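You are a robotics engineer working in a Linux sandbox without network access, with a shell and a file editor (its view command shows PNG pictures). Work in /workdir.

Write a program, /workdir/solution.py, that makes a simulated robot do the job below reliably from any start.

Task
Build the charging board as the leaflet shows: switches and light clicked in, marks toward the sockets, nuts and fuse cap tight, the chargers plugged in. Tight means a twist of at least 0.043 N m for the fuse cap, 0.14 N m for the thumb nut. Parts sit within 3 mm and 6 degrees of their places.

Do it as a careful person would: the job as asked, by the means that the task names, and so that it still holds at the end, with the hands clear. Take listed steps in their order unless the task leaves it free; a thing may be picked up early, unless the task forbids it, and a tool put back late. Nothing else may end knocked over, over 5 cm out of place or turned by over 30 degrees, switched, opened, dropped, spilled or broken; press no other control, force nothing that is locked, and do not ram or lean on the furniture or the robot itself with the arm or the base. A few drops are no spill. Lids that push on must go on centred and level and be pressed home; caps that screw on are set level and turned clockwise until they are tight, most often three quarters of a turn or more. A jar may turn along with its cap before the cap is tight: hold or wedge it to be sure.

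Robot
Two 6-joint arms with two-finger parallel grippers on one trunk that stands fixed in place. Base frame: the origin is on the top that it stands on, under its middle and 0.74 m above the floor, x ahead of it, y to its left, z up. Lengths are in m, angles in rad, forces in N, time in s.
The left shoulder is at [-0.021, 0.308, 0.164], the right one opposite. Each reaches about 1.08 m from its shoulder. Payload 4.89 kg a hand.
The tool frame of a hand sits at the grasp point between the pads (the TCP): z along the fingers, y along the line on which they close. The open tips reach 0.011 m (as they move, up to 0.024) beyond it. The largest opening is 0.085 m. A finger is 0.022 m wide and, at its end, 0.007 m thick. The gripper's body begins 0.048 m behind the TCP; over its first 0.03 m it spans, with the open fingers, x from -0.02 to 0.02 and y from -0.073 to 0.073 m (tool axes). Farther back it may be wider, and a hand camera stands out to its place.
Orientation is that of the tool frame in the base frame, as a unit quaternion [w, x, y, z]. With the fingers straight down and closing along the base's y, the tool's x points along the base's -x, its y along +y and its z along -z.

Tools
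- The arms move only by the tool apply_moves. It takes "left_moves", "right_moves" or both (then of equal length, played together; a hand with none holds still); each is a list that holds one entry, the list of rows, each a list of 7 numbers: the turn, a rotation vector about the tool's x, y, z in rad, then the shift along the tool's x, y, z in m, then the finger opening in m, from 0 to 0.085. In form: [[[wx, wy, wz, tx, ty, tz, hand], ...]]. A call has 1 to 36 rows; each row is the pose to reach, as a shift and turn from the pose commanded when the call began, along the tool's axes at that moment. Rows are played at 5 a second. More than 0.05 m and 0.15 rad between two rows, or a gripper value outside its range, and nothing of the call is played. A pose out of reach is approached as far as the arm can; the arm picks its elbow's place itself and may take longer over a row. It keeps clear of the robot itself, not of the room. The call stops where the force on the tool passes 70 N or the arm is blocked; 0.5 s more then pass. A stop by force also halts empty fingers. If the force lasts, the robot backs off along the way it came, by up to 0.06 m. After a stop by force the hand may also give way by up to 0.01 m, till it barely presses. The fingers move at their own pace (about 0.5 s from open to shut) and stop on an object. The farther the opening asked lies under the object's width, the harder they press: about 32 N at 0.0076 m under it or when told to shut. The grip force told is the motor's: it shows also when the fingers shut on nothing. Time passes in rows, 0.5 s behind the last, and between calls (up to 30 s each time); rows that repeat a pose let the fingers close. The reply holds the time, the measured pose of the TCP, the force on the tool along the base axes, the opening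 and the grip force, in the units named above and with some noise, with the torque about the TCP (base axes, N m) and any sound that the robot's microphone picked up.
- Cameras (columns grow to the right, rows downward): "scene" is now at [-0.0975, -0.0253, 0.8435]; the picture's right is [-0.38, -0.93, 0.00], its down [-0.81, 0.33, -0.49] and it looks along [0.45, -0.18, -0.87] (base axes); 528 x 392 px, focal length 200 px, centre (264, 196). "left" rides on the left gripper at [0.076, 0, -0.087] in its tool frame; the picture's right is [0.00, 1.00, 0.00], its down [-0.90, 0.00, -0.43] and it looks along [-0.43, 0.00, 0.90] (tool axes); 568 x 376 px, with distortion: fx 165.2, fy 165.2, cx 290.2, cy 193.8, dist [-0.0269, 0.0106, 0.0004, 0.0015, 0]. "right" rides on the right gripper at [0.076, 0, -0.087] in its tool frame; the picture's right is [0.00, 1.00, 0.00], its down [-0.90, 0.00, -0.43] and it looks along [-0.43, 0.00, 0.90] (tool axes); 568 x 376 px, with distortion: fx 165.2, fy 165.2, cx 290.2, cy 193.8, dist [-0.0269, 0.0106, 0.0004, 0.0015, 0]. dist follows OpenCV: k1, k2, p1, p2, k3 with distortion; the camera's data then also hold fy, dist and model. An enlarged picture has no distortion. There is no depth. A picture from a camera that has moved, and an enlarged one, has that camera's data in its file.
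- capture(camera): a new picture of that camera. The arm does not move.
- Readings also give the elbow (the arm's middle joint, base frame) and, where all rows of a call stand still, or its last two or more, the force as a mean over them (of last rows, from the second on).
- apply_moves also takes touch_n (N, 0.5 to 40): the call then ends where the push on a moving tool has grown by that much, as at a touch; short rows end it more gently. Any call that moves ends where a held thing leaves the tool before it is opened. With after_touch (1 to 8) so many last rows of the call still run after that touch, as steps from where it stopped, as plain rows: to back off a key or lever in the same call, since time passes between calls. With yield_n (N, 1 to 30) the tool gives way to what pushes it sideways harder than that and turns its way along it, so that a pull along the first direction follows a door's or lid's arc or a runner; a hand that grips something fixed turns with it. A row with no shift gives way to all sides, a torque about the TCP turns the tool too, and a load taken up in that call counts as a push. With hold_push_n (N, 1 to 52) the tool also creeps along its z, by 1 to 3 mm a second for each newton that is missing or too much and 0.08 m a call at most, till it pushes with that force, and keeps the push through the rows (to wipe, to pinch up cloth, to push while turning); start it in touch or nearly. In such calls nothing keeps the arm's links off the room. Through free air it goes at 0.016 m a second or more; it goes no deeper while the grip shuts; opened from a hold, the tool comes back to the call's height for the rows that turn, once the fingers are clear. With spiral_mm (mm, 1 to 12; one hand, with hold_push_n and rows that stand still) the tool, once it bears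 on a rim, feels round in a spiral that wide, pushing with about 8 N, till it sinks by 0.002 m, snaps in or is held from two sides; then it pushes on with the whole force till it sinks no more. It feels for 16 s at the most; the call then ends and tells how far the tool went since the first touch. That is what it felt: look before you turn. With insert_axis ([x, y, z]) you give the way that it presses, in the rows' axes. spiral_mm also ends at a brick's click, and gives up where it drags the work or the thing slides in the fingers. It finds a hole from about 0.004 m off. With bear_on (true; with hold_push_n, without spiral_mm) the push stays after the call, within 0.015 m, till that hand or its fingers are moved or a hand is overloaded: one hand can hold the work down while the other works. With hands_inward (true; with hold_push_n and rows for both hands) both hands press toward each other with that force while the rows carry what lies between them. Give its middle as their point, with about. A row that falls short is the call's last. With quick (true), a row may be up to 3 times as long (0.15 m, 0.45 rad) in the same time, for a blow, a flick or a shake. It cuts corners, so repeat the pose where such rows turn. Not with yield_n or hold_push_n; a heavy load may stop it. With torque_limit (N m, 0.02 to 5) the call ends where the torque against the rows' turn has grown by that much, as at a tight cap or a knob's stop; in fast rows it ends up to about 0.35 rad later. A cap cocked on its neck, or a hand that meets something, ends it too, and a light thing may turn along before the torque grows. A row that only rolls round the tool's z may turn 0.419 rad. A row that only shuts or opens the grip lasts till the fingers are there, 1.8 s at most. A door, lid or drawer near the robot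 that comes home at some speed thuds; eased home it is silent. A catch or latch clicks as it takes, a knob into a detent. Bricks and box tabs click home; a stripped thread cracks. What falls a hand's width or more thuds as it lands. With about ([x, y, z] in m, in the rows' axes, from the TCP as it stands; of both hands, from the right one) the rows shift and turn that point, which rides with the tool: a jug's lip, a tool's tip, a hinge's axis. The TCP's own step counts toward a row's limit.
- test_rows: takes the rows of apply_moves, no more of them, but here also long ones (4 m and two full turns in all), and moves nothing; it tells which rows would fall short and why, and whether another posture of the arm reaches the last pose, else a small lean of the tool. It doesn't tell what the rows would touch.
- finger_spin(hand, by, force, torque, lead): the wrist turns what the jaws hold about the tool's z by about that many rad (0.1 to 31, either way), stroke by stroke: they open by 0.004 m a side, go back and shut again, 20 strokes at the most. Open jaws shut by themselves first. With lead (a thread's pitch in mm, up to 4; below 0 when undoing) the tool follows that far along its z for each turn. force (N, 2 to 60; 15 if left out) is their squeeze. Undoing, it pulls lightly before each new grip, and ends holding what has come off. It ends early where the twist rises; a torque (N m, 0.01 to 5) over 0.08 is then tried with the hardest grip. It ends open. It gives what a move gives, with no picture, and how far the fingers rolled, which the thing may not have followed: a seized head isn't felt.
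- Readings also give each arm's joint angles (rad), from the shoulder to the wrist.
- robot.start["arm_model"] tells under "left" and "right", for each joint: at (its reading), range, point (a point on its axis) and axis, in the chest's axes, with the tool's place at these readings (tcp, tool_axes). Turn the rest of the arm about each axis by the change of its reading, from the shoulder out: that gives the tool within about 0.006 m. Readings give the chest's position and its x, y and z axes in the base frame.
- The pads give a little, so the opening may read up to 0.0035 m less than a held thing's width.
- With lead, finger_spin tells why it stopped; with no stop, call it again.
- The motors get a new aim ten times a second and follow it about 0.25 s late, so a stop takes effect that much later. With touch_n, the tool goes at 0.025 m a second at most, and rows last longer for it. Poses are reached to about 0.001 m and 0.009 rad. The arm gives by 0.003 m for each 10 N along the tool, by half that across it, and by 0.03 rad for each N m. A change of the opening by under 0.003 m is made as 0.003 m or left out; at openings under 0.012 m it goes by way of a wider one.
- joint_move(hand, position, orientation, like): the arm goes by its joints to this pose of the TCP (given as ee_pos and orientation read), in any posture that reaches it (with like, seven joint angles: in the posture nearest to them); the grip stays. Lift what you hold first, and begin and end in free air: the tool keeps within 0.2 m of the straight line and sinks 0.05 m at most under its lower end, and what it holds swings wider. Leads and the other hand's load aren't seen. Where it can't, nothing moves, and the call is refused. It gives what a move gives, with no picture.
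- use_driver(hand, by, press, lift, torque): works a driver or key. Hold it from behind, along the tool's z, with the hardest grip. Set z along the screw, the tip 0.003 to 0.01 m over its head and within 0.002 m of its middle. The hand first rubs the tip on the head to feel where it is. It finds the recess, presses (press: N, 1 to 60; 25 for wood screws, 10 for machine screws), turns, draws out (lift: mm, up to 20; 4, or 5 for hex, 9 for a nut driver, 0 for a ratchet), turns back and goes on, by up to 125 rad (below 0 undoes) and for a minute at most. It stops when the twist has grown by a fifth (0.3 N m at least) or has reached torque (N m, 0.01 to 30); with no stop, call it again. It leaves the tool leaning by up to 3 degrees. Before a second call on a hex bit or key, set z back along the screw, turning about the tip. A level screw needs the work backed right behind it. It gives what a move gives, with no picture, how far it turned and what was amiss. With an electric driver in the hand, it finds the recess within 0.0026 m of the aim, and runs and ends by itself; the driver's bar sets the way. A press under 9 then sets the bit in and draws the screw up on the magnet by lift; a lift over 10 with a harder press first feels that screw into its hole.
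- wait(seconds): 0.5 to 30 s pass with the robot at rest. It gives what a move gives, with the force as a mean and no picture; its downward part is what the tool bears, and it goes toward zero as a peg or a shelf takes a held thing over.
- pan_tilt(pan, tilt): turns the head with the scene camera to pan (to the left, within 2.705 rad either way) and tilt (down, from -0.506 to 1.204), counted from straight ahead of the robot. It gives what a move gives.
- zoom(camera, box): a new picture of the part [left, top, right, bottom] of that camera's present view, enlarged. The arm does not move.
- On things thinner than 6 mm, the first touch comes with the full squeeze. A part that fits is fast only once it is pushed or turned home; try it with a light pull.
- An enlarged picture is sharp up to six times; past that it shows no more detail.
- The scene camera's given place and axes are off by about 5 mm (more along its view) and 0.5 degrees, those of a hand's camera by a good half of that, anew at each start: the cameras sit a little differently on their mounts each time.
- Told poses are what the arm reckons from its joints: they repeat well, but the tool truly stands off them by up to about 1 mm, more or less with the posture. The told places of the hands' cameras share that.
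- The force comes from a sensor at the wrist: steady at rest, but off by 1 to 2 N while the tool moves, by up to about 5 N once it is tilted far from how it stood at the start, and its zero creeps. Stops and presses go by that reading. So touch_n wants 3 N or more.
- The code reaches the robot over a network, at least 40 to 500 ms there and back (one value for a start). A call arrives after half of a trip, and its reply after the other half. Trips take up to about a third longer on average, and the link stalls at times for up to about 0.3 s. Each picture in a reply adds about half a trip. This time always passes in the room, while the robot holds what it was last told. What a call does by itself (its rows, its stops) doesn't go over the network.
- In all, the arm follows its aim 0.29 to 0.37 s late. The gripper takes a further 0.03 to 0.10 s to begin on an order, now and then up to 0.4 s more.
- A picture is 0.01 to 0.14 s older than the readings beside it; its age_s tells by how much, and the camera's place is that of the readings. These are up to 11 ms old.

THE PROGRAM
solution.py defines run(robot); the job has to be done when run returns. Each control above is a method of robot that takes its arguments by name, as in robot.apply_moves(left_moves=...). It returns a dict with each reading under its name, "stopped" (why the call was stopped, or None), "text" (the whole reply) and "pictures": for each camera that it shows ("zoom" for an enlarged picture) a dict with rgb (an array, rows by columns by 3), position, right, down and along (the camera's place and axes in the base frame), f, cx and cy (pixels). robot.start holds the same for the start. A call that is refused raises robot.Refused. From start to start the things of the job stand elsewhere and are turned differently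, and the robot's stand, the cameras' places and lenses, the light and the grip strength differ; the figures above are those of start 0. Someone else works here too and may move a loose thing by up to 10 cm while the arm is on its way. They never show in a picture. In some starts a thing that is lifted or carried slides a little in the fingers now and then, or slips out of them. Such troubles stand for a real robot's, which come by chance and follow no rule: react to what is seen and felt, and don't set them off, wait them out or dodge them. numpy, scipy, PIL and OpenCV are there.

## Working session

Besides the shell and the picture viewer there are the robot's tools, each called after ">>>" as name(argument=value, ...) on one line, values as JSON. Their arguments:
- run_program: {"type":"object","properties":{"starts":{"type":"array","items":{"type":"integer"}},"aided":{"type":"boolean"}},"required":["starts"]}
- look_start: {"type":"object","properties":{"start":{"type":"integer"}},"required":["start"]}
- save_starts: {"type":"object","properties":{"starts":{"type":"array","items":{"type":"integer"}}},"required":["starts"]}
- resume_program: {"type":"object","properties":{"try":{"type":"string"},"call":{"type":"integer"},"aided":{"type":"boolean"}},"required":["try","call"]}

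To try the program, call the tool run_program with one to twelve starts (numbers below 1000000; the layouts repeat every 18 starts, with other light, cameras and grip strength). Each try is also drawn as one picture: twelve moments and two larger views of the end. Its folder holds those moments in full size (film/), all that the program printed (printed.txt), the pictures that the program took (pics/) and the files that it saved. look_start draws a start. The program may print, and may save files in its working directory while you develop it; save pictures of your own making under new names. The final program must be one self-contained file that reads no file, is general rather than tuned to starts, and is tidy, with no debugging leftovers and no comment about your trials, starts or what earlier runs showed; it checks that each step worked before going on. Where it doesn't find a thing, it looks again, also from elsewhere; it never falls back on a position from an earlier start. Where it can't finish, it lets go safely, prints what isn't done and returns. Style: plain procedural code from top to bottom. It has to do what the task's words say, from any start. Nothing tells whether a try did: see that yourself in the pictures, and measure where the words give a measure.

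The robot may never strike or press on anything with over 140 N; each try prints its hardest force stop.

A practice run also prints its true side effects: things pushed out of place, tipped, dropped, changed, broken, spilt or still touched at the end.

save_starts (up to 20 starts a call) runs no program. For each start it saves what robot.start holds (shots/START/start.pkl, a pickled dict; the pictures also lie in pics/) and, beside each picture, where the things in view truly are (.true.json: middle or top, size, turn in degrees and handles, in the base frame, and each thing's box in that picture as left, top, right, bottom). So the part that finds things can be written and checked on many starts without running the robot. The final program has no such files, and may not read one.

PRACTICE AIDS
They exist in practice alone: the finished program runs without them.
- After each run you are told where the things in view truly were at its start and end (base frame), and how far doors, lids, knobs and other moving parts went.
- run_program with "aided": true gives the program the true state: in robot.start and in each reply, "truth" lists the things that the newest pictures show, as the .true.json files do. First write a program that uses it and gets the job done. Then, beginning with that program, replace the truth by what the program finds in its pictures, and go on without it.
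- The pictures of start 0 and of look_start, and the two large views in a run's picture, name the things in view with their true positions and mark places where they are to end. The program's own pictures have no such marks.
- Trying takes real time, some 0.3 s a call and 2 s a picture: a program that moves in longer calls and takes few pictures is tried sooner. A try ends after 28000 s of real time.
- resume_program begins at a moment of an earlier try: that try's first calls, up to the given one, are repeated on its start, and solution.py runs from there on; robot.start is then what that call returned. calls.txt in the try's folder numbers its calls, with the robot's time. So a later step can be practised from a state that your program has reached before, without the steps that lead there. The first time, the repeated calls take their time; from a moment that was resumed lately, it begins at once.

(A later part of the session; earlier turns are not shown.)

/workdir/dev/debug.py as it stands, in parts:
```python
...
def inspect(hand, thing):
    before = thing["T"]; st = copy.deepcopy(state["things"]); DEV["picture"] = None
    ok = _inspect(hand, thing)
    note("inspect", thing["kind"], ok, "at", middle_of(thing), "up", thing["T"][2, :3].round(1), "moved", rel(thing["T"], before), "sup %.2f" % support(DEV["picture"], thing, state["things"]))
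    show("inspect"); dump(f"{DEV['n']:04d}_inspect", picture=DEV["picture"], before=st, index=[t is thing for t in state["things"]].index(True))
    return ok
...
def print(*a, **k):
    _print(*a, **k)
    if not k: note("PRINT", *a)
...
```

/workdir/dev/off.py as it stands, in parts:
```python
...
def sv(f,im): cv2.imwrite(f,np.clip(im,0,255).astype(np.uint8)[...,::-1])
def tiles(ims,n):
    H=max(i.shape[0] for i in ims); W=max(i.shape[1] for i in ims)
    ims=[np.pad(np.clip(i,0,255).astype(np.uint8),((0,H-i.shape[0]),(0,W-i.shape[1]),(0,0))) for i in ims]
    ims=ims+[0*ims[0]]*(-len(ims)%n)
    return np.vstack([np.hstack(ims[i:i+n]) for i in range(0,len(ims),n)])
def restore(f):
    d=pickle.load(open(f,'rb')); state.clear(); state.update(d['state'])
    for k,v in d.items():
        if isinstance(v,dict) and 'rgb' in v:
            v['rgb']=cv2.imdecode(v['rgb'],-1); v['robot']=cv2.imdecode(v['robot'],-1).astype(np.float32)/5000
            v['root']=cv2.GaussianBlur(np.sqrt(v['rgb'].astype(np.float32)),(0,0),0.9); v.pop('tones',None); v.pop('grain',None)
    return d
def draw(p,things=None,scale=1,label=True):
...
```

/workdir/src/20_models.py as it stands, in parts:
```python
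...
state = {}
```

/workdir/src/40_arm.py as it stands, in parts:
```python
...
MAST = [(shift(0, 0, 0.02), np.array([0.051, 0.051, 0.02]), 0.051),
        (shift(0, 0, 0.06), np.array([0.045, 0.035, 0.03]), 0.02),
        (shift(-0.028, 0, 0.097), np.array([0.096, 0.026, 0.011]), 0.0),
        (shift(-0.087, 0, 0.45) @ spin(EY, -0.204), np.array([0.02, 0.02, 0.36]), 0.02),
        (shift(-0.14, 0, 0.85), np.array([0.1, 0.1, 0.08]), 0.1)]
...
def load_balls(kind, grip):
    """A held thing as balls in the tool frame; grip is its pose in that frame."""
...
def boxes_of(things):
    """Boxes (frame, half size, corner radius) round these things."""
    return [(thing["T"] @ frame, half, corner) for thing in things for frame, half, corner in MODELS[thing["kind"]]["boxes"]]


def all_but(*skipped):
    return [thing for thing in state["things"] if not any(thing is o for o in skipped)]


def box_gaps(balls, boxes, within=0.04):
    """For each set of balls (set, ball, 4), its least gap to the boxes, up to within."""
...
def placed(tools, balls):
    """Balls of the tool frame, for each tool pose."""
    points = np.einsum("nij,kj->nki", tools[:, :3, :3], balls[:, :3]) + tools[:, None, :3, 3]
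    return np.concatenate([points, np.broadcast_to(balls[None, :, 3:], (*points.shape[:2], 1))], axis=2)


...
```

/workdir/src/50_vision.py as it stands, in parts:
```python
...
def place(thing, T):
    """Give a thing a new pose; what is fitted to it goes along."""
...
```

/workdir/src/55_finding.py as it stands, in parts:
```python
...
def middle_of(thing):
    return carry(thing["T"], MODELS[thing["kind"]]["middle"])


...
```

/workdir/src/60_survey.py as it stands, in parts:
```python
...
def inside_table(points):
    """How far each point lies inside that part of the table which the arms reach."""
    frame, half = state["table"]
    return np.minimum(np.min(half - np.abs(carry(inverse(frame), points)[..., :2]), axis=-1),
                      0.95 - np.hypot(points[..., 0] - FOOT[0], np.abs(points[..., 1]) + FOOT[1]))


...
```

```bash
cd /workdir; cat src/75_handling.py src/80_fitting.py src/90_run.py; cat dev/debug.py dev/e7.py dev/off.py dev/ed.py
```

```text
# ---------------------------------------------------------------- taking and setting down

def look_at(thing, move):
    """Bring a hand over a thing, for this move if there is one, and see how the thing lies; gives the hand."""
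    if move:
        hand, goal = move["hand"], raised(move["pick"], 0.03)
    else:
        views = [(effort(stance, posture(hand)) + 5 * T[2, 2], hand, T) for hand in HANDS
                 for T, stance in zip(*viewpoints(hand, middle_of(thing), 0.13, (0, 0.5)))]
        if not views:
            raise RuntimeError(f"no hand gets near the {thing['kind']}")
        _, hand, goal = min(views, key=lambda choice: choice[0])
    if hand not in state["adjusted"]:
        adjust_camera(hand)
    state["opening"][hand] = max(move["opening"], 0.045) if move else WIDEST
    travel(hand, goal)
    if not inspect(hand, thing):
        lose(thing.get("on", thing))
        raise RuntimeError(f"the {thing['kind']} is not where it was seen")
    return hand


def lose(thing):
    state["lost"].append(middle_of(thing) * (1, 1, 0))
    forget(thing)


def take_up(thing, move, seat):
    """Grip a thing on its way to its seat; gives the move that it was gripped for."""
    for _ in range(4):
        hand = look_at(thing, move)
        move = plan(thing, board(), seat)
        if not move:
            raise RuntimeError(f"no grip is free on the {thing['kind']}")
        distance, angle = apart(tool(hand), raised(move["pick"], tool(hand)[2, 3] - move["pick"][2, 3]))
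        if move["hand"] == hand and distance < 0.02 and angle < 0.3 and accepted(hand, line(tool(hand), move["pick"])):
            break
    else:
        raise RuntimeError(f"the {thing['kind']} looks different from each side")
    state["opening"][hand] = move["opening"]
    if lower(hand, move["pick"]) > 0.003:
        lift(hand, 0.04)
        raise RuntimeError(f"something is in the way at the {thing['kind']}")
    set_fingers(hand, 0)
    if not -0.004 < gap(hand) - move["width"] < 0.002:
        set_fingers(hand, move["opening"])
        lift(hand, 0.04)
        raise RuntimeError(f"the fingers missed the {thing['kind']}")
    grip = move["grip"].copy()
    grip[::2, 3] = (inverse(tool(hand)) @ move["pick"] @ grip)[::2, 3]
    if thing.pop("on", None):
        state["fuse in stand"] = False
    thing.update(grip=grip, T=tool(hand) @ grip, move=move)
    state["held"][hand] = thing
    fit([take(hand, outline(thing, 0.015))], [(thing, in_hand(hand, 0.0001, 0.004))], 0.002, all_but(thing))
    return move


def still_held(hand):
    return gap(hand) > 0.6 * state["held"][hand]["move"]["width"]


def let_go(hand, play_):
    """Open the fingers by so much and draw them up off the thing."""
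    thing = state["held"].pop(hand)
    set_fingers(hand, max(thing["move"]["width"], gap(hand)) + play_)
    play(hand, line(tool(hand), raised(tool(hand), 0.045)))


def in_hand(hand, slide, swing):
    """The freedom of a held thing, which may have slid and swung between the pads."""
    return np.diag([max(slide, 0.002), 0.001, slide, 0.003, swing, 0.005]) @ np.kron(np.eye(2), tool(hand)[:3, :3].T)


def sight(hand, move):
    """Look at the held thing and at what it goes onto, and note how both truly lie."""
    thing, carrier = state["held"][hand], move["carrier"]
    picture = take(hand, np.vstack([outline(thing, 0.015), outline(dict(thing, T=end_pose(move)), 0.035)]))
    if not still_held(hand):
        raise RuntimeError(f"the {thing['kind']} has slipped out")
    before, others = thing["T"], all_but(thing)
    fit([picture], [(thing, in_hand(hand, 0.0001, 0.004))], 0.002, others)
    if apart(before, thing["T"])[0] > 0.001 or support(picture, thing, others) < 0.6:
        place(thing, before)
        place(thing, scan(picture, thing, in_hand(hand, 0.012, 0.35)[::2], 0.001, others))
        fit([picture], [(thing, in_hand(hand, 0.003, 0.1))], 0.002, others)
    if carrier and not follow_up(picture, carrier, 0.004):
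        raise RuntimeError(f"the {carrier['kind']} is not where it was seen")


def aim(move):
    """The tool's pose with which the held thing is where it is to end."""
    return end_pose(move) @ inverse(state["held"][move["hand"]]["grip"])


def set_down(move):
    """Carry the held thing to its resting place and leave it there."""
    hand = move["hand"]
    travel(hand, aim(move))
    sight(hand, move)
    if lower(hand, raised(aim(move), -0.002), 3.0) > 0.006:
        raise RuntimeError("the resting place is taken")
    thing = state["held"][hand]
    let_go(hand, 0.012)
    place(thing, end_pose(move))


def put_back(hand):
    """Leave what a hand holds where it was taken from, or else on what lies under it."""
    thing = state["held"][hand]
    spot_ = thing["move"]["pick"]
    try:
        if still_held(hand):
            travel(hand, spot_)
    except RuntimeError:
        spot_ = raised(tool(hand), -tool(hand)[2, 3])
    if still_held(hand):
        lower(hand, raised(spot_, -0.002), 3.0)
    if not still_held(hand):
        lose(thing)
    let_go(hand, 0.012)


# ---------------------------------------------------------------- fitting parts to the board

def height_left(move):
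    """How far the held thing stands above its seat."""
    return tool(move["hand"])[2, 3] - aim(move)[2, 3]


def press(hand, force, **options):
    """Push along the fingers; tells whether something clicked."""
    play(hand, [tool(hand)] * 10, hold_push_n=force, **options)
    return "snap" in state["reply"]["text"]


def enter(move, depth):
    """Line the held thing up over its seat, which takes it this deep, and feel it in."""
    hand = move["hand"]
    travel(hand, raised(aim(move), depth + 0.01))
    sight(hand, move)
    for spiral in (3, 4, 5):
        lower(hand, raised(aim(move), depth + 0.003))
        sight(hand, move)
        lower(hand, raised(aim(move), -0.003), 4.0)
        if height_left(move) > depth - 0.003:
            press(hand, 8, spiral_mm=spiral)
        if height_left(move) < depth - 0.003 and still_held(hand):
            return
        lift(hand, 0.008)
    raise RuntimeError(f"the {state['held'][hand]['kind']} does not go in")


def tighten(hand, torque):
    """Screw the held thing down; tells whether its twist rose to the torque."""
    for _ in range(4):
        reply = call("finger_spin", hand=hand, by=12.0, force=20.0, torque=torque, lead=1.0)
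        if reply["stopped"] or "twist" in reply["text"]:
            return True
    return False


def standing_proud(hand, thing, seat):
    """Look at a part on the board: how far its highest point is over its place, or None if it is not seen there."""
    base = board()
    play(hand, line(tool(hand), raised(tool(hand), 0.01)) * 3, 0.06)
    picture = take(hand, outline(thing, 0.03))
    follow_up(picture, base, 0.002)
    place(thing, base["T"] @ seat)
    trial = dict(thing, T=scan(picture, thing, np.array([[0, 0, 0.016, 0, 0, 0]]), 0.0005, all_but(thing)))
    fit([picture], [(trial, np.diag([0.0003, 0.0003, 0.005, 0.01, 0.01, 0.01]))], 0.002, all_but(thing))
    if support(picture, trial, all_but(thing)) < 0.5:
        return None
    return (outline(trial) - outline(thing))[:, 2].max()


def fit_in(move, depth, force, torque):
    """Bring the held thing to its seat and push or screw it home."""
    hand = move["hand"]
    thing = state["held"][hand]
    enter(move, depth)
    press(hand, force)
    if torque:
        tighten(hand, torque)
    let_go(hand, RELEASE)
    standing_proud(hand, thing, move["target"])
    thing["on"] = board()


# ---------------------------------------------------------------- the job

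# The leaflet's steps: the part, its seat on the base (mm), how deep it goes in (mm), the push (N) and the twist (N m).
STEPS = [("socket", (x, 33, 18), 18, 8, 0) for x in COLUMNS]
STEPS += [("main switch", (-112, -37, 18), 18, 25, 0)] + [("small switch", (x, -37, 18), 18, 25, 0) for x in COLUMNS]
STEPS += [("pilot light", (-157, -45, 18), 18, 22, 0), ("cover", (0, 0, 36), 18, 8, 0)]
STEPS += [("thumb nut", (x, y, 44), 10, 4, 0.2) for x, y in STUDS]
STEPS += [("fuse", (*HOLDER, 33), 16, 4, 0), ("fuse cap", (*HOLDER, 44), 14, 4, 0.07)]
STEPS += [(kind, (x, 33, 48), 22, 30, 0) for kind, x in zip(CHARGERS + CHARGERS[::-1], COLUMNS)]


def choose(kind, seat):
    """The loose thing of this kind to take next, and its first move if one is free."""
    if not loose(kind):
        search(kind)
    things = sorted(loose(kind), key=lambda thing: thing.get("tries", 0) + np.linalg.norm(thing["T"][:3, 3] - board()["T"][:3, 3]))
    for thing in things:
        move = plan(thing, board(), seat)
        if move:
            return thing, move
    return things[0], None


def do_step(kind, seat, depth, force, torque):
    """Find such a part, turn it upright if need be, and fit it; tells whether that worked."""
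    seat = shift(*MM * np.array(seat))
    for _ in range(12):
        thing = {}
        try:
            thing, move = choose(kind, seat)
            move = take_up(thing, move, seat)
            if not move["final"]:
                set_down(move)
                thing["tries"] = thing.get("tries", 0) - 1
                continue
            fit_in(move, depth * MM, force, torque)
            return True
        except (RuntimeError, state["robot"].Refused) as trouble:
            print(f"{kind}: {trouble}")
            thing["tries"] = thing.get("tries", 0) + 1
            for hand in list(state["held"]):
                put_back(hand)
    return False


def run(robot):
    begin(robot)
    search("base")
    for step in STEPS:
        if not do_step(*step):
            break
    for hand in HANDS:
        back_off(hand)


# ---------------------------------------------------------------- dev hooks
import pickle, time, copy, traceback
np.set_printoptions(precision=4, suppress=True, linewidth=170)
DEV = {"n": 0, "t0": time.time(), "truth": {}}
_call = call
def call(control, **arguments):
    t = time.time()
    r = _call(control, **arguments)
    short = {k: (len(v[0]) if k.endswith("_moves") else v) for k, v in arguments.items()}
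    extra = ""
    for h in HANDS:
        if (h + "_moves" in arguments or arguments.get("hand") == h) and control != "test_rows":
            extra = f"p={np.array(r[h+'_ee_pos'])} F={r[h+'_contact_force']} M={r[h+'_moment']} o={r[h+'_opening']} g={r[h+'_gripper_force']}"
    known = ("time_s", "left_", "right_", "chest", "head")
    words = " | ".join(l for l in r["text"].splitlines() if l.strip() and not l.startswith(known) and "joints allow a turn" not in l)
    DEV["n"] += 1
    with open("log.txt", "a") as f:
        f.write(f"[{DEV['n']}] t={r['time_s']} real={time.time()-DEV['t0']:.0f} {control} {short} {extra} {'STOP '+str(r['stopped']) if r['stopped'] else ''} {words[:700] if control not in ('zoom','capture') else ''}\n")
    if r.get("truth"):
        DEV["truth_now"] = r["truth"]
    return r
def note(*a):
    with open("log.txt", "a") as f:
        print("   ", *a, file=f)
def dump(name, **what):
    st = {k: v for k, v in state.items() if k not in ("robot", "reply", "overview")}
    st["reply"] = {k: v for k, v in state["reply"].items() if k != "pictures"}
    def slim(p):
        return dict(p, root=None, rgb=cv2.imencode(".png", np.clip(p["rgb"], 0, 255).round().astype(np.uint8))[1], robot=cv2.imencode(".png", (p["robot"] * 5000).astype(np.uint16))[1], tones=None, grain=None)
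    what = {k: slim(v) if isinstance(v, dict) and "rgb" in v else v for k, v in what.items()}
    pickle.dump(dict(what, state=st, truth=DEV.get("truth_now")), open(name + ".pkl", "wb"))

def rel(T, to=None):
    L = T if to is None else inverse(to) @ T
    return f"{(L[:3,3]*1e3).round(2)} rot {np.degrees(turn_vector(L)).round(2)}"
def draw(p, things=None):
    im = np.clip(p["rgb"], 0, 255).astype(np.uint8).copy()
    im = cv2.resize(im, None, fx=1.5, fy=1.5, interpolation=cv2.INTER_CUBIC)
    for t in (state["things"] if things is None else things):
        P, _, st = visible_edges(p, t, state["things"], most=1500)
        for (u, v), s in zip(project(p, carry(t["T"], P)), st):
            cv2.circle(im, (int(round((u + .5) * 1.5 - .5)), int(round((v + .5) * 1.5 - .5))), 0, (0, 255, 0) if np.linalg.norm(s) > 1.5 else (255, 0, 255), -1)
    return im
def show(name, p=None):
    t = time.process_time()
    cv2.imwrite(f"{DEV['n']:04d}_{name}.jpg", draw(DEV["picture"] if p is None else p)[..., ::-1])
_take = take
def take(hand, points):
    DEV["picture"] = _take(hand, points)
    return DEV["picture"]
_inspect = inspect
def inspect(hand, thing):
    before = thing["T"]; st = copy.deepcopy(state["things"]); DEV["picture"] = None
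    ok = _inspect(hand, thing)
    note("inspect", thing["kind"], ok, "at", middle_of(thing), "up", thing["T"][2, :3].round(1), "moved", rel(thing["T"], before), "sup %.2f" % support(DEV["picture"], thing, state["things"]))
    show("inspect"); dump(f"{DEV['n']:04d}_inspect", picture=DEV["picture"], before=st, index=[t is thing for t in state["things"]].index(True))
    return ok
_sight = sight
def sight(hand, move):
    thing = state["held"][hand]; g = thing["grip"]; c = move["carrier"] and move["carrier"]["T"]; st = copy.deepcopy(state["things"])
    try:
        return _sight(hand, move)
    finally:
        note("sight", thing["kind"], "in hand", rel(thing["grip"] @ inverse(g), None), "sup %.2f" % support(DEV["picture"], thing, state["things"]),
             "" if c is None else "carrier moved " + rel(move["carrier"]["T"], c) + " sup %.2f" % support(DEV["picture"], move["carrier"], state["things"]))
        show("sight"); dump(f"{DEV['n']:04d}_sight", picture=DEV["picture"], before=st, move=move)
_plan = plan
def plan(thing, carrier, seat):
    t = time.process_time(); m = _plan(thing, carrier, seat)
    note("plan", thing["kind"], middle_of(thing), "%.1fs" % (time.process_time() - t), m and (m["hand"], "FINAL" if m["final"] else end_pose(m)[:3, 3].round(3).tolist(), "tilt %.0f" % np.degrees(np.arccos(-m["pick"][2, 2].clip(-1, 1))), "up then %.0f" % end_pose(m)[2, 2], "w %.0f o %.0f cost %.1f" % (m["width"] * 1e3, m["opening"] * 1e3, m["cost"])))
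    return m
_adjust = adjust_camera
def adjust_camera(hand):
    _adjust(hand)
    note("mount", hand, rel(state["mount"][hand]), "scene", rel(state["mount"]["scene"]), "base", rel(of_kind("base")[0]["T"]))
    show("adjust")
_survey = survey
def survey():
    _survey()
    note("survey missing", {k: COUNTS[k] - len(of_kind(k)) for k in COUNTS if len(of_kind(k)) < COUNTS[k]})
    show("survey", state["overview"]); dump(f"{DEV['n']:04d}_survey", picture=state["overview"])
def checkpoint(name):
    st = {k: v for k, v in state.items() if k not in ("robot", "reply")}
    st["overview"] = dict(st["overview"], rgb=None, root=None, tones=None, grain=None, robot=st["overview"]["robot"].astype(np.float16)) if state["adjusted"] else st["overview"]
    st["reply"] = {k: v for k, v in state["reply"].items() if k != "pictures"}
    pickle.dump(dict(state=st, n=DEV["n"], pictures=state["robot"].start["pictures"]), open(f"cp_{name}.pkl", "wb")); note("CHECKPOINT", name, "call", DEV["n"])
def resume(robot, f):
    d = pickle.load(open(f, "rb")); state.update(d["state"]); state["robot"] = robot; DEV["n"] = d["n"]
    robot.start["pictures"] = d["pictures"]; state["overview"]["robot"] = np.float32(state["overview"]["robot"])
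_fit = fit
def fit(pictures, loose, error, others, mount=0.0):
    if mount and len(pictures) > 1:
        dump(f"{DEV['n']:04d}_bundle", **{f"p{i}": p for i, p in enumerate(pictures)})
    _fit(pictures, loose, error, others, mount)

def true_near(thing):
    c = [t for t in DEV.get("truth_now") or [] if t["name"].split()[-1] in thing["kind"] or t["name"].split()[0] in thing["kind"]]
    if not c: return ""
    t = min(c, key=lambda t: np.linalg.norm(t["centre"] - middle_of(thing)))
    return f"TRUE d={((t['centre'] - middle_of(thing)) * 1e3).round(1)} z={t['foot_top_z']} tilt={t['tilt']}"
_proud = standing_proud
def standing_proud(hand, thing, seat):
    r = _proud(hand, thing, seat)
    note("proud", thing["kind"], r and round(r * 1e3, 1), "sup %.2f" % support(DEV["picture"], thing, state["things"]), true_near(thing))
    show("done"); dump(f"{DEV['n']:04d}_done", picture=DEV["picture"], index=[t is thing for t in state["things"]].index(True), seat=seat)
    return r
_press = press
def press(hand, force, **options):
    r = _press(hand, force, **options); m = state["held"][hand]["move"]
    note("off", rel(state["held"][hand]["T"], end_pose(m)))
    return r
_lower = lower
def lower(hand, goal, touch=5.0):
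    r = _lower(hand, goal, touch)
    if hand in state["held"] and state["reply"]["stopped"]:
        note("off", rel(state["held"][hand]["T"], end_pose(state["held"][hand]["move"])))
    return r
_take_up = take_up
def take_up(thing, move, seat):
    m = _take_up(thing, move, seat)
    note("took", thing["kind"], "in hand", rel(thing["grip"] @ inverse(m["grip"])), "sup %.2f" % support(DEV["picture"], thing, state["things"]), true_near(thing))
    show("took"); dump(f"{DEV['n']:04d}_took", picture=DEV["picture"])
    return m
_find_missing = find_missing
def find_missing(picture, tries):
    n = list(state["things"]); _find_missing(picture, tries)
    if picture["camera"] != "scene":
        note("found", [(t["kind"], middle_of(t).round(3).tolist()) for t in state["things"] if not any(t is o for o in n)])
        show("wide", picture); dump(f"{DEV['n']:04d}_wide", picture=picture, before=n)
_print = print
def print(*a, **k):
    _print(*a, **k)
    if not k: note("PRINT", *a)
_do_step = do_step
def do_step(*step):
    i = STEPS.index(step); note("STEP", i, step); checkpoint(str(i))
    try:
        return _do_step(*step)
    except Exception:
        note("CRASH", traceback.format_exc()); raise
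def run(robot):
    begin(robot)
    search("base")
    for step in STEPS:
        try:
            do_step(*step)
        except Exception as e:
            print("crash", repr(e))
            for hand in list(state["held"]):
                thing = state["held"][hand]; let_go(hand, 0.01); forget(thing)
    for hand in HANDS:
        back_off(hand)
# offline helpers: exec the sources
import glob,pickle,sys,time,json,types
for _f in sorted(glob.glob('/workdir/src/*.py')): exec(compile(open(_f).read(),_f,'exec'))
np.set_printoptions(precision=4, suppress=True, linewidth=170)
def start(i):
    r=types.SimpleNamespace(start=pickle.load(open(f'/workdir/shots/{i}/start.pkl','rb'))); begin(r); return r
def sv(f,im): cv2.imwrite(f,np.clip(im,0,255).astype(np.uint8)[...,::-1])
def tiles(ims,n):
    H=max(i.shape[0] for i in ims); W=max(i.shape[1] for i in ims)
    ims=[np.pad(np.clip(i,0,255).astype(np.uint8),((0,H-i.shape[0]),(0,W-i.shape[1]),(0,0))) for i in ims]
    ims=ims+[0*ims[0]]*(-len(ims)%n)
    return np.vstack([np.hstack(ims[i:i+n]) for i in range(0,len(ims),n)])
def restore(f):
    d=pickle.load(open(f,'rb')); state.clear(); state.update(d['state'])
    for k,v in d.items():
        if isinstance(v,dict) and 'rgb' in v:
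            v['rgb']=cv2.imdecode(v['rgb'],-1); v['robot']=cv2.imdecode(v['robot'],-1).astype(np.float32)/5000
            v['root']=cv2.GaussianBlur(np.sqrt(v['rgb'].astype(np.float32)),(0,0),0.9); v.pop('tones',None); v.pop('grain',None)
    return d
def draw(p,things=None,scale=1,label=True):
    im=cv2.resize(np.clip(p['rgb'],0,255).astype(np.uint8),None,fx=scale,fy=scale,interpolation=cv2.INTER_CUBIC)
    for t in (state['things'] if things is None else things):
        P,Tn,st=visible_edges(p,t,state["things"],most=1500)
        if not len(P): continue
        for (u,v),s in zip(project(p,carry(t['T'],P)),st):
            cv2.circle(im,(int(round((u+.5)*scale-.5)),int(round((v+.5)*scale-.5))),0,(0,255,0) if np.linalg.norm(s)>1.5 else (255,0,255),-1)
        if label:
            u,v=project(p,middle_of(t))*scale
            cv2.putText(im,t['kind'][:7],(int(u)-15,int(v)+int(32*scale)),0,0.4,(255,255,0))
    return im
NAMES={'charging board base':'base','socket module':'socket','board cover':'cover','phone charger':'charger'}
def true_things(i):
    seen={}
    for f in glob.glob(f'/workdir/shots/{i%18}/pics/*.true.json'):
        for t in json.load(open(f))['things']: seen[(t['name'],tuple(t['centre']))]=t
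    return list(seen.values())
def sub(f,a,b):
    f='/workdir/src/'+f if not f.startswith(('/','dev','tmp')) else f
    s=open(f).read(); assert s.count(a)==1,(f,a,s.count(a)); open(f,'w').write(s.replace(a,b))
def cut(f,a,b,new):
    """replace from marker a up to (not including) marker b"""
    f='/workdir/src/'+f if not f.startswith(('/','dev','tmp')) else f
    s=open(f).read(); assert s.count(a)==1,(f,a,s.count(a)); i=s.index(a); j=len(s) if b is None else s.index(b,i+1); open(f,'w').write(s[:i]+new+s[j:])
```

```bash
cd /workdir; for d in runs/*; do if [ -f $d/log.txt ]; then echo "$d $(grep -E '^\[' $d/log.txt | tail -1 | cut -c1-40) $(stat -c '%y' $d/log.txt | cut -c1-19) $(stat -c '%w' $d/log.txt | cut -c1-19)"; else echo "$d $(stat -c '%y' $d | cut -c1-19)"; fi; done; cat tmp/failed.txt | head -40; cat tmp/t17.py
```

```text
runs/002_start1 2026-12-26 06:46:48
runs/003_start3 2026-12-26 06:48:21
runs/004_start3 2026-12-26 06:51:15
runs/005_start3 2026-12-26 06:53:05
runs/006_start3 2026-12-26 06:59:33
runs/007_start3 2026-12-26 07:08:06
runs/008_start3 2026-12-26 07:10:41
runs/009_start8 [3] t=25.8 real=42 apply_moves {'right_m 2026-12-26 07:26:59 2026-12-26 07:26:19
runs/009_start9 [3] t=5.6 real=7 apply_moves {'left_move 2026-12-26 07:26:21 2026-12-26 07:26:16
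runs/010_start0 [10] t=10.2 real=21 capture {'camera': ' 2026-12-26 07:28:56 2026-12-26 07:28:36
runs/010_start11 [11] t=40.1 real=87 capture {'camera': ' 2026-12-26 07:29:36 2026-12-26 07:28:10
runs/010_start5 [11] t=10.4 real=20 capture {'camera': ' 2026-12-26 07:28:21 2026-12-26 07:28:03
runs/010_start7 [10] t=9.3 real=18 capture {'camera': 's 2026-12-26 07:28:20 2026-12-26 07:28:04
runs/010_start8 [11] t=25.9 real=49 capture {'camera': ' 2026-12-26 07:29:18 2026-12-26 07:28:31
runs/010_start9 [11] t=5.6 real=15 capture {'camera': 's 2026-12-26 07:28:16 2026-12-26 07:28:02
runs/011_start5 [20] t=49.1 real=77 zoom {'camera': 'lef 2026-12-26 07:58:52 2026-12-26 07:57:36
runs/011_start8 [19] t=62.0 real=97 apply_moves {'right_ 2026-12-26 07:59:14 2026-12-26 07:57:38
runs/012_start8 [25] t=68.2 real=102 apply_moves {'right 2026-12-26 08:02:16 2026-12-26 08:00:35
runs/013_start5 [28] t=54.7 real=86 zoom {'camera': 'lef 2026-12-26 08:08:10 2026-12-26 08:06:44
runs/013_start8 [77] t=144.4 real=242 apply_moves {'righ 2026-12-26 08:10:46 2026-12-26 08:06:45
runs/014_start11 [22] t=61.1 real=108 zoom {'camera': 'le 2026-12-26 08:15:08 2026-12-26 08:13:22
runs/014_start5 [63] t=117.0 real=243 apply_moves {'left 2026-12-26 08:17:17 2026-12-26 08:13:15
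runs/014_start8 [49] t=99.3 real=154 apply_moves {'right 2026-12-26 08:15:49 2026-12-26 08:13:16
runs/015_start11 [84] t=171.3 real=310 zoom {'camera': 'l 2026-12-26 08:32:10 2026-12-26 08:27:01
runs/015_start5 [103] t=211.7 real=662 zoom {'camera': ' 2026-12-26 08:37:59 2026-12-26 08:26:58
runs/015_start9 [85] t=206.8 real=365 zoom {'camera': 'r 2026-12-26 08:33:02 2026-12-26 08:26:58
runs/016_start5 [100] t=140.5 real=276 zoom {'camera': ' 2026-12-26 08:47:12 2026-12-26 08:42:38
runs/017_start19 [12] t=8.7 real=19 zoom {'camera': 'scen 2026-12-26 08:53:00 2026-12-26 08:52:43
runs/017_start20 [12] t=10.7 real=27 zoom {'camera': 'sce 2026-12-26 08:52:40 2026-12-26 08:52:15
runs/017_start21 [12] t=7.7 real=20 zoom {'camera': 'scen 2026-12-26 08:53:39 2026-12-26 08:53:21
runs/017_start22 [12] t=11.2 real=35 zoom {'camera': 'sce 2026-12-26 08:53:59 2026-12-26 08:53:27
runs/017_start24 [12] t=10.9 real=28 zoom {'camera': 'sce 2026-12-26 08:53:09 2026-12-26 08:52:43
runs/017_start28 [12] t=10.2 real=27 zoom {'camera': 'sce 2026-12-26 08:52:29 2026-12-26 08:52:04
runs/017_start30 [12] t=29.8 real=75 zoom {'camera': 'sce 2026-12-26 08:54:31 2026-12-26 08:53:18
runs/017_start31 [12] t=10.1 real=27 zoom {'camera': 'sce 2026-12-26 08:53:19 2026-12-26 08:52:54
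runs/017_start32 [12] t=14.2 real=40 zoom {'camera': 'sce 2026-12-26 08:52:42 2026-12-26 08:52:05
runs/017_start33 [14] t=10.8 real=31 zoom {'camera': 'sce 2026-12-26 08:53:45 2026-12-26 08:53:15
runs/017_start34 [13] t=11.7 real=28 zoom {'camera': 'sce 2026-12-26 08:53:06 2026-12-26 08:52:40
runs/017_start35 [12] t=12.2 real=33 zoom {'camera': 'sce 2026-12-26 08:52:37 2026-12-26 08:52:06
runs/018_start0 [1419] t=2884.7 real=5099 apply_moves {' 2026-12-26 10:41:20 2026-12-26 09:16:23
runs/018_start4 [1038] t=2108.1 real=4199 apply_moves {' 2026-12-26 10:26:20 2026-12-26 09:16:23
runs/018_start9 [1222] t=2638.9 real=4974 apply_moves {' 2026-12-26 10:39:13 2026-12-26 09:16:21
runs/018_start0/0039_inspect.pkl
runs/018_start0/0059_inspect.pkl
runs/018_start0/0064_inspect.pkl
runs/018_start0/0067_inspect.pkl
runs/018_start0/0212_inspect.pkl
runs/018_start0/0237_inspect.pkl
runs/018_start0/0240_inspect.pkl
runs/018_start0/0243_inspect.pkl
runs/018_start0/0246_inspect.pkl
runs/018_start0/0296_inspect.pkl
runs/018_start0/0404_inspect.pkl
runs/018_start0/0631_inspect.pkl
runs/018_start0/0759_inspect.pkl
runs/018_start0/0762_inspect.pkl
runs/018_start0/0795_inspect.pkl
runs/018_start0/0801_inspect.pkl
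runs/018_start0/0807_inspect.pkl
runs/018_start0/0813_inspect.pkl
runs/018_start0/0819_inspect.pkl
runs/018_start0/0837_inspect.pkl
runs/018_start0/0873_inspect.pkl
runs/018_start0/0897_inspect.pkl
runs/018_start0/0938_inspect.pkl
runs/018_start0/0941_inspect.pkl
runs/018_start0/0947_inspect.pkl
runs/018_start0/1004_inspect.pkl
runs/018_start0/1007_inspect.pkl
runs/018_start4/0192_inspect.pkl
runs/018_start4/0239_inspect.pkl
runs/018_start4/0248_inspect.pkl
runs/018_start4/0321_inspect.pkl
runs/018_start4/0938_inspect.pkl
runs/018_start9/0166_inspect.pkl
runs/018_start9/0182_inspect.pkl
runs/018_start9/0201_inspect.pkl
runs/018_start9/0882_inspect.pkl
runs/018_start9/1152_inspect.pklexec(open('/workdir/dev/off.py').read())
import re
cv2.setNumThreads(1)
# failed inspections: list distinct ones
out=[]
for run in sorted(glob.glob('runs/018_*')):
    n=0; seen=set()
    for l in open(run+'/log.txt'):
        m=re.match(r'\[(\d+)\]',l)
        if m: n=int(m[1])
        m=re.match(r'\s+inspect (.*) False at \[(.*?)\]',l)
        if m:
            key=(m[1],tuple((np.array(m[2].split(),float)/0.02).round()))
            if key not in seen: seen.add(key); out.append(f'{run}/{n:04d}_inspect.pkl')
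print(len(out)); open('tmp/failed.txt','w').write('\n'.join(out))
sv('tmp/a.png',tiles([cv2.resize(cv2.imread(f[:-3]+'jpg')[...,::-1],None,fx=.55,fy=.55,interpolation=cv2.INTER_AREA) for f in out[:20]],4))
print(out)
```

```bash
cd /workdir; python tmp/tm.py runs/018_start9/log.txt 2>&1 | head -30; cat tmp/tm.py; cat tmp/dry.py; cat tmp/lg.sh
```

```text
Traceback (most recent call last):
  File "/workdir/tmp/tm.py", line 4, in <module>
    for l in open(f'runs/{f}/log.txt'):
             ~~~~^^^^^^^^^^^^^^^^^^^^^
FileNotFoundError: [Errno 2] No such file or directory: 'runs/runs/018_start9/log.txt/log.txt'
import re,sys,collections
for f in sys.argv[1:]:
    pt=pr=0; S=collections.defaultdict(lambda:[0,0,0])
    for l in open(f'runs/{f}/log.txt'):
        m=re.match(r'\[(\d+)\] t=([\d.]+) real=(\d+) (\w+)',l)
        if m:
            t,r=float(m[2]),float(m[3]); s=S[m[4]]; s[0]+=1; s[1]+=t-pt; s[2]+=r-pr; pt,pr=t,r
    print(f,{k:[round(x) for x in v] for k,v in S.items()},pt,pr)
exec(open('/workdir/dev/off.py').read())
import os
cv2.setNumThreads(1)
V=os.environ.get('V')
class Fake:
    class Refused(Exception): pass
    def __init__(s): s.T=dict(state['tool']); s.o=dict(state['opening']); s.w=0; s.rows=0
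    def reply(s):
        r={'text':'twist snap','stopped':None}
        for h in HANDS:
            x,y,z,w=Rotation.from_matrix(s.T[h][:3,:3]).as_quat(); r.update({h+'_ee_pos':s.T[h][:3,3],h+'_orientation':[w,x,y,z],h+'_opening':s.o[h]})
        return r
    def apply_moves(s,**k):
        for h in HANDS:
            if h+'_moves' in k:
                row=np.array(k[h+'_moves'][0][-1]); s.T[h]=s.T[h]@pose(row[3:6],turn(row[:3])); s.o[h]=row[6] or s.w; s.rows+=len(k[h+'_moves'][0])+3
        return s.reply()
    def test_rows(s,**k): return s.reply()
    def finger_spin(s,**k): return s.reply()
inspect=lambda h,t:True
sight=lambda h,m:None
take=lambda *a:None
fit=lambda *a,**k:None
standing_proud=lambda *a:0
def adjust_camera(h): state['adjusted'].append(h)
def search(kind): raise EOFError('missing '+kind)
_plan=plan
def plan(thing,c,seat):
    t=time.process_time(); key=(id(thing),thing['T'].tobytes(),seat.tobytes(),len(state['barred']['left']),len(state['barred']['right']),thing.get('tries'))
    if key not in memo:
        m=memo[key]=_plan(thing,c,seat); dt=time.process_time()-t; T['plan']+=dt
        if V or not m or dt>8: print('   plan',thing['kind'],middle_of(thing).round(3),'%.1fs'%dt,m and (m["hand"], "FINAL" if m["final"] else end_pose(m)[:3, 3].round(3).tolist(), "tilt %.0f" % np.degrees(np.arccos(-m["pick"][2, 2].clip(-1, 1))), "up then %.0f" % end_pose(m)[2, 2], "w %.0f o %.0f cost %.1f" % (m["width"] * 1e3, m["opening"] * 1e3, m["cost"])),flush=True)
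    m=memo[key]
    if m: state['robot'].w=m['width']
    return m
_travel=travel
def travel(h,g):
    t=time.process_time()
    try: _travel(h,g)
    finally:
        dt=time.process_time()-t; T['travel']+=dt
        if dt>6: print('   travel',h,g[:3,3].round(3),'%.1fs'%dt,flush=True)
_take_up=take_up
def take_up(thing,move,seat):
    if move is None:
        pickle.dump(dict(state={k:v for k,v in state.items() if k!='robot'},thing=thing,seat=seat),open(f'tmp/st/fail_{n}_{thing["kind"].replace(" ","")}.pkl','wb')); raise EOFError('no plan')
    m=_take_up(thing,move,seat); T['picks']+=1; T[m['hand']]+=1; return m
for n in map(int,sys.argv[1:]):
    state.clear(); state.update(pickle.load(open(f'tmp/st/{n}.pkl','rb'))); state.update(cruise=CRUISE,lost=[],busy=None,barred={h:[] for h in HANDS},adjusted=[]); state['fuse in stand']=True
    for t in of_kind('fuse cap'): t['T']=shift(*t['T'][:2,3],0)
    state['robot']=Fake(); memo={}; T=dict(plan=0,travel=0,picks=0,left=0,right=0); print('layout',n,flush=True)
    for step in STEPS:
        try: ok=do_step(*step)
        except EOFError as e: ok=False; print('  ',e)
        if not ok:
            print('   FAILED',step,flush=True)
            for t in loose(step[0])[:1]: t['T']=board()['T']@shift(*MM*np.array(step[1])); t['on']=board()
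    print('  done',{k:round(v) for k,v in T.items()},'rows s',state['robot'].rows/5,flush=True)
#!/bin/bash
# compact log view: lg.sh run [from] [to]
grep -v -E "zoom|test_rows \{[^}]*\}   every|capture" /workdir/runs/$1/log.txt | sed -E "s/ real=[0-9]+//; s/apply_moves \{'(l|r)[a-z]+_moves': ([0-9]+)/\1\2/; s/'//g; s/ +/ /g; s/the commanded pose is now the measured one//g; s/STOP stopped in row ([0-9]+) \([a-z]+ hand\): the force on the tool changed by as much as was asked.*as the tool got/TOUCH row \1/; s/ M=\[[^]]*\]/${M:+&}/" | sed -n "/^\[${2:-1}\]/,/^\[${3:-99999}\]/p" | cut -c1-${W:-230}
```

```bash
cd /workdir; python tmp/tm.py 018_start9 018_start4; cat > tmp/t18.py <<'EOF'
exec(open('/workdir/dev/off.py').read())
cv2.setNumThreads(1)
fs=open('tmp/failed.txt').read().split()
fs=[f for f in fs if 'start0' not in f]+[f for f in fs if 'start0' in f][::3]
_pin=pin_down
def pin_down(*a):
    global last
    last=_pin(*a); return last
ims=[]
for f in fs:
    d=restore(f); state['things']=d['before']; p=d['picture']; th=state['things'][d['index']] if 'index' in d else None
    take=lambda *a:p
    last=None; t=time.time(); ok=inspect(p['camera'],th)
    if last:
        others=all_but(th)
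        inside = placed(last["T"][None], load_balls(last["kind"], np.eye(4)))
        print(f,th['kind'],ok,'room %.3f'%box_gaps(inside, boxes_of(others) + MAST)[0],'table %.2f'%inside_table(middle_of(last)),{k:round(float(last[k]),2) for k in('fill','support','seen')},'%.1fs'%(time.time()-t))
        place(th,last['T'])
    else: print(f,th['kind'],'nothing')
    ims.append(draw(p,label=False))
sv('tmp/a.png',tiles([cv2.resize(i,None,fx=.8,fy=.8,interpolation=cv2.INTER_AREA) for i in ims],4))
EOF
python tmp/t18.py
```

```text
018_start9 {'pan_tilt': [1, 1, 2], 'test_rows': [301, 0, 674], 'apply_moves': [617, 2258, 3071], 'capture': [1, 0, 1], 'zoom': [292, 0, 440], 'finger_spin': [10, 379, 786]} 2638.9 4974.0
018_start4 {'pan_tilt': [3, 8, 12], 'test_rows': [244, 0, 534], 'apply_moves': [524, 1711, 2540], 'capture': [3, 0, 4], 'zoom': [254, 0, 330], 'finger_spin': [10, 389, 779]} 2108.1 4199.0
runs/018_start4/0192_inspect.pkl small switch False room 0.013 table 0.32 {'fill': 0.99, 'support': 0.45, 'seen': 1.0} 0.5s
runs/018_start4/0239_inspect.pkl small switch False room 0.040 table 0.36 {'fill': 1.13, 'support': 0.44, 'seen': 1.0} 0.8s
runs/018_start4/0248_inspect.pkl small switch False room 0.013 table 0.32 {'fill': 0.99, 'support': 0.45, 'seen': 1.0} 0.5s
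runs/018_start4/0321_inspect.pkl small switch nothing
runs/018_start4/0938_inspect.pkl white charger False room -0.031 table 0.08 {'fill': 0.78, 'support': 0.22, 'seen': 1.0} 0.9s
runs/018_start9/0166_inspect.pkl small switch False room 0.032 table 0.42 {'fill': 1.15, 'support': 0.44, 'seen': 1.0} 0.8s
runs/018_start9/0182_inspect.pkl small switch False room 0.001 table 0.28 {'fill': 1.95, 'support': 0.65, 'seen': 0.66} 0.6s
runs/018_start9/0201_inspect.pkl small switch nothing
runs/018_start9/0882_inspect.pkl black charger False room -0.000 table 0.38 {'fill': 0.58, 'support': 0.27, 'seen': 1.0} 1.3s
runs/018_start9/1152_inspect.pkl black charger False room 0.039 table 0.37 {'fill': 3.0, 'support': 0.41, 'seen': 1.0} 0.7s
runs/018_start0/0039_inspect.pkl socket nothing
runs/018_start0/0067_inspect.pkl socket False room 0.005 table 0.20 {'fill': 0.72, 'support': 0.32, 'seen': 0.91} 0.4s
runs/018_start0/0240_inspect.pkl small switch nothing
runs/018_start0/0296_inspect.pkl small switch False room 0.016 table 0.17 {'fill': 2.33, 'support': 0.35, 'seen': 0.83} 0.6s
runs/018_start0/0759_inspect.pkl thumb nut nothing
runs/018_start0/0801_inspect.pkl thumb nut False room 0.017 table 0.13 {'fill': 1.49, 'support': 0.48, 'seen': 1.0} 0.4s
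runs/018_start0/0819_inspect.pkl thumb nut False room -0.008 table 0.31 {'fill': 2.23, 'support': 0.98, 'seen': 0.38} 0.5s
runs/018_start0/0897_inspect.pkl fuse cap nothing
runs/018_start0/0947_inspect.pkl white charger False room 0.040 table 0.31 {'fill': 0.43, 'support': 0.89, 'seen': 1.0} 0.7s
```

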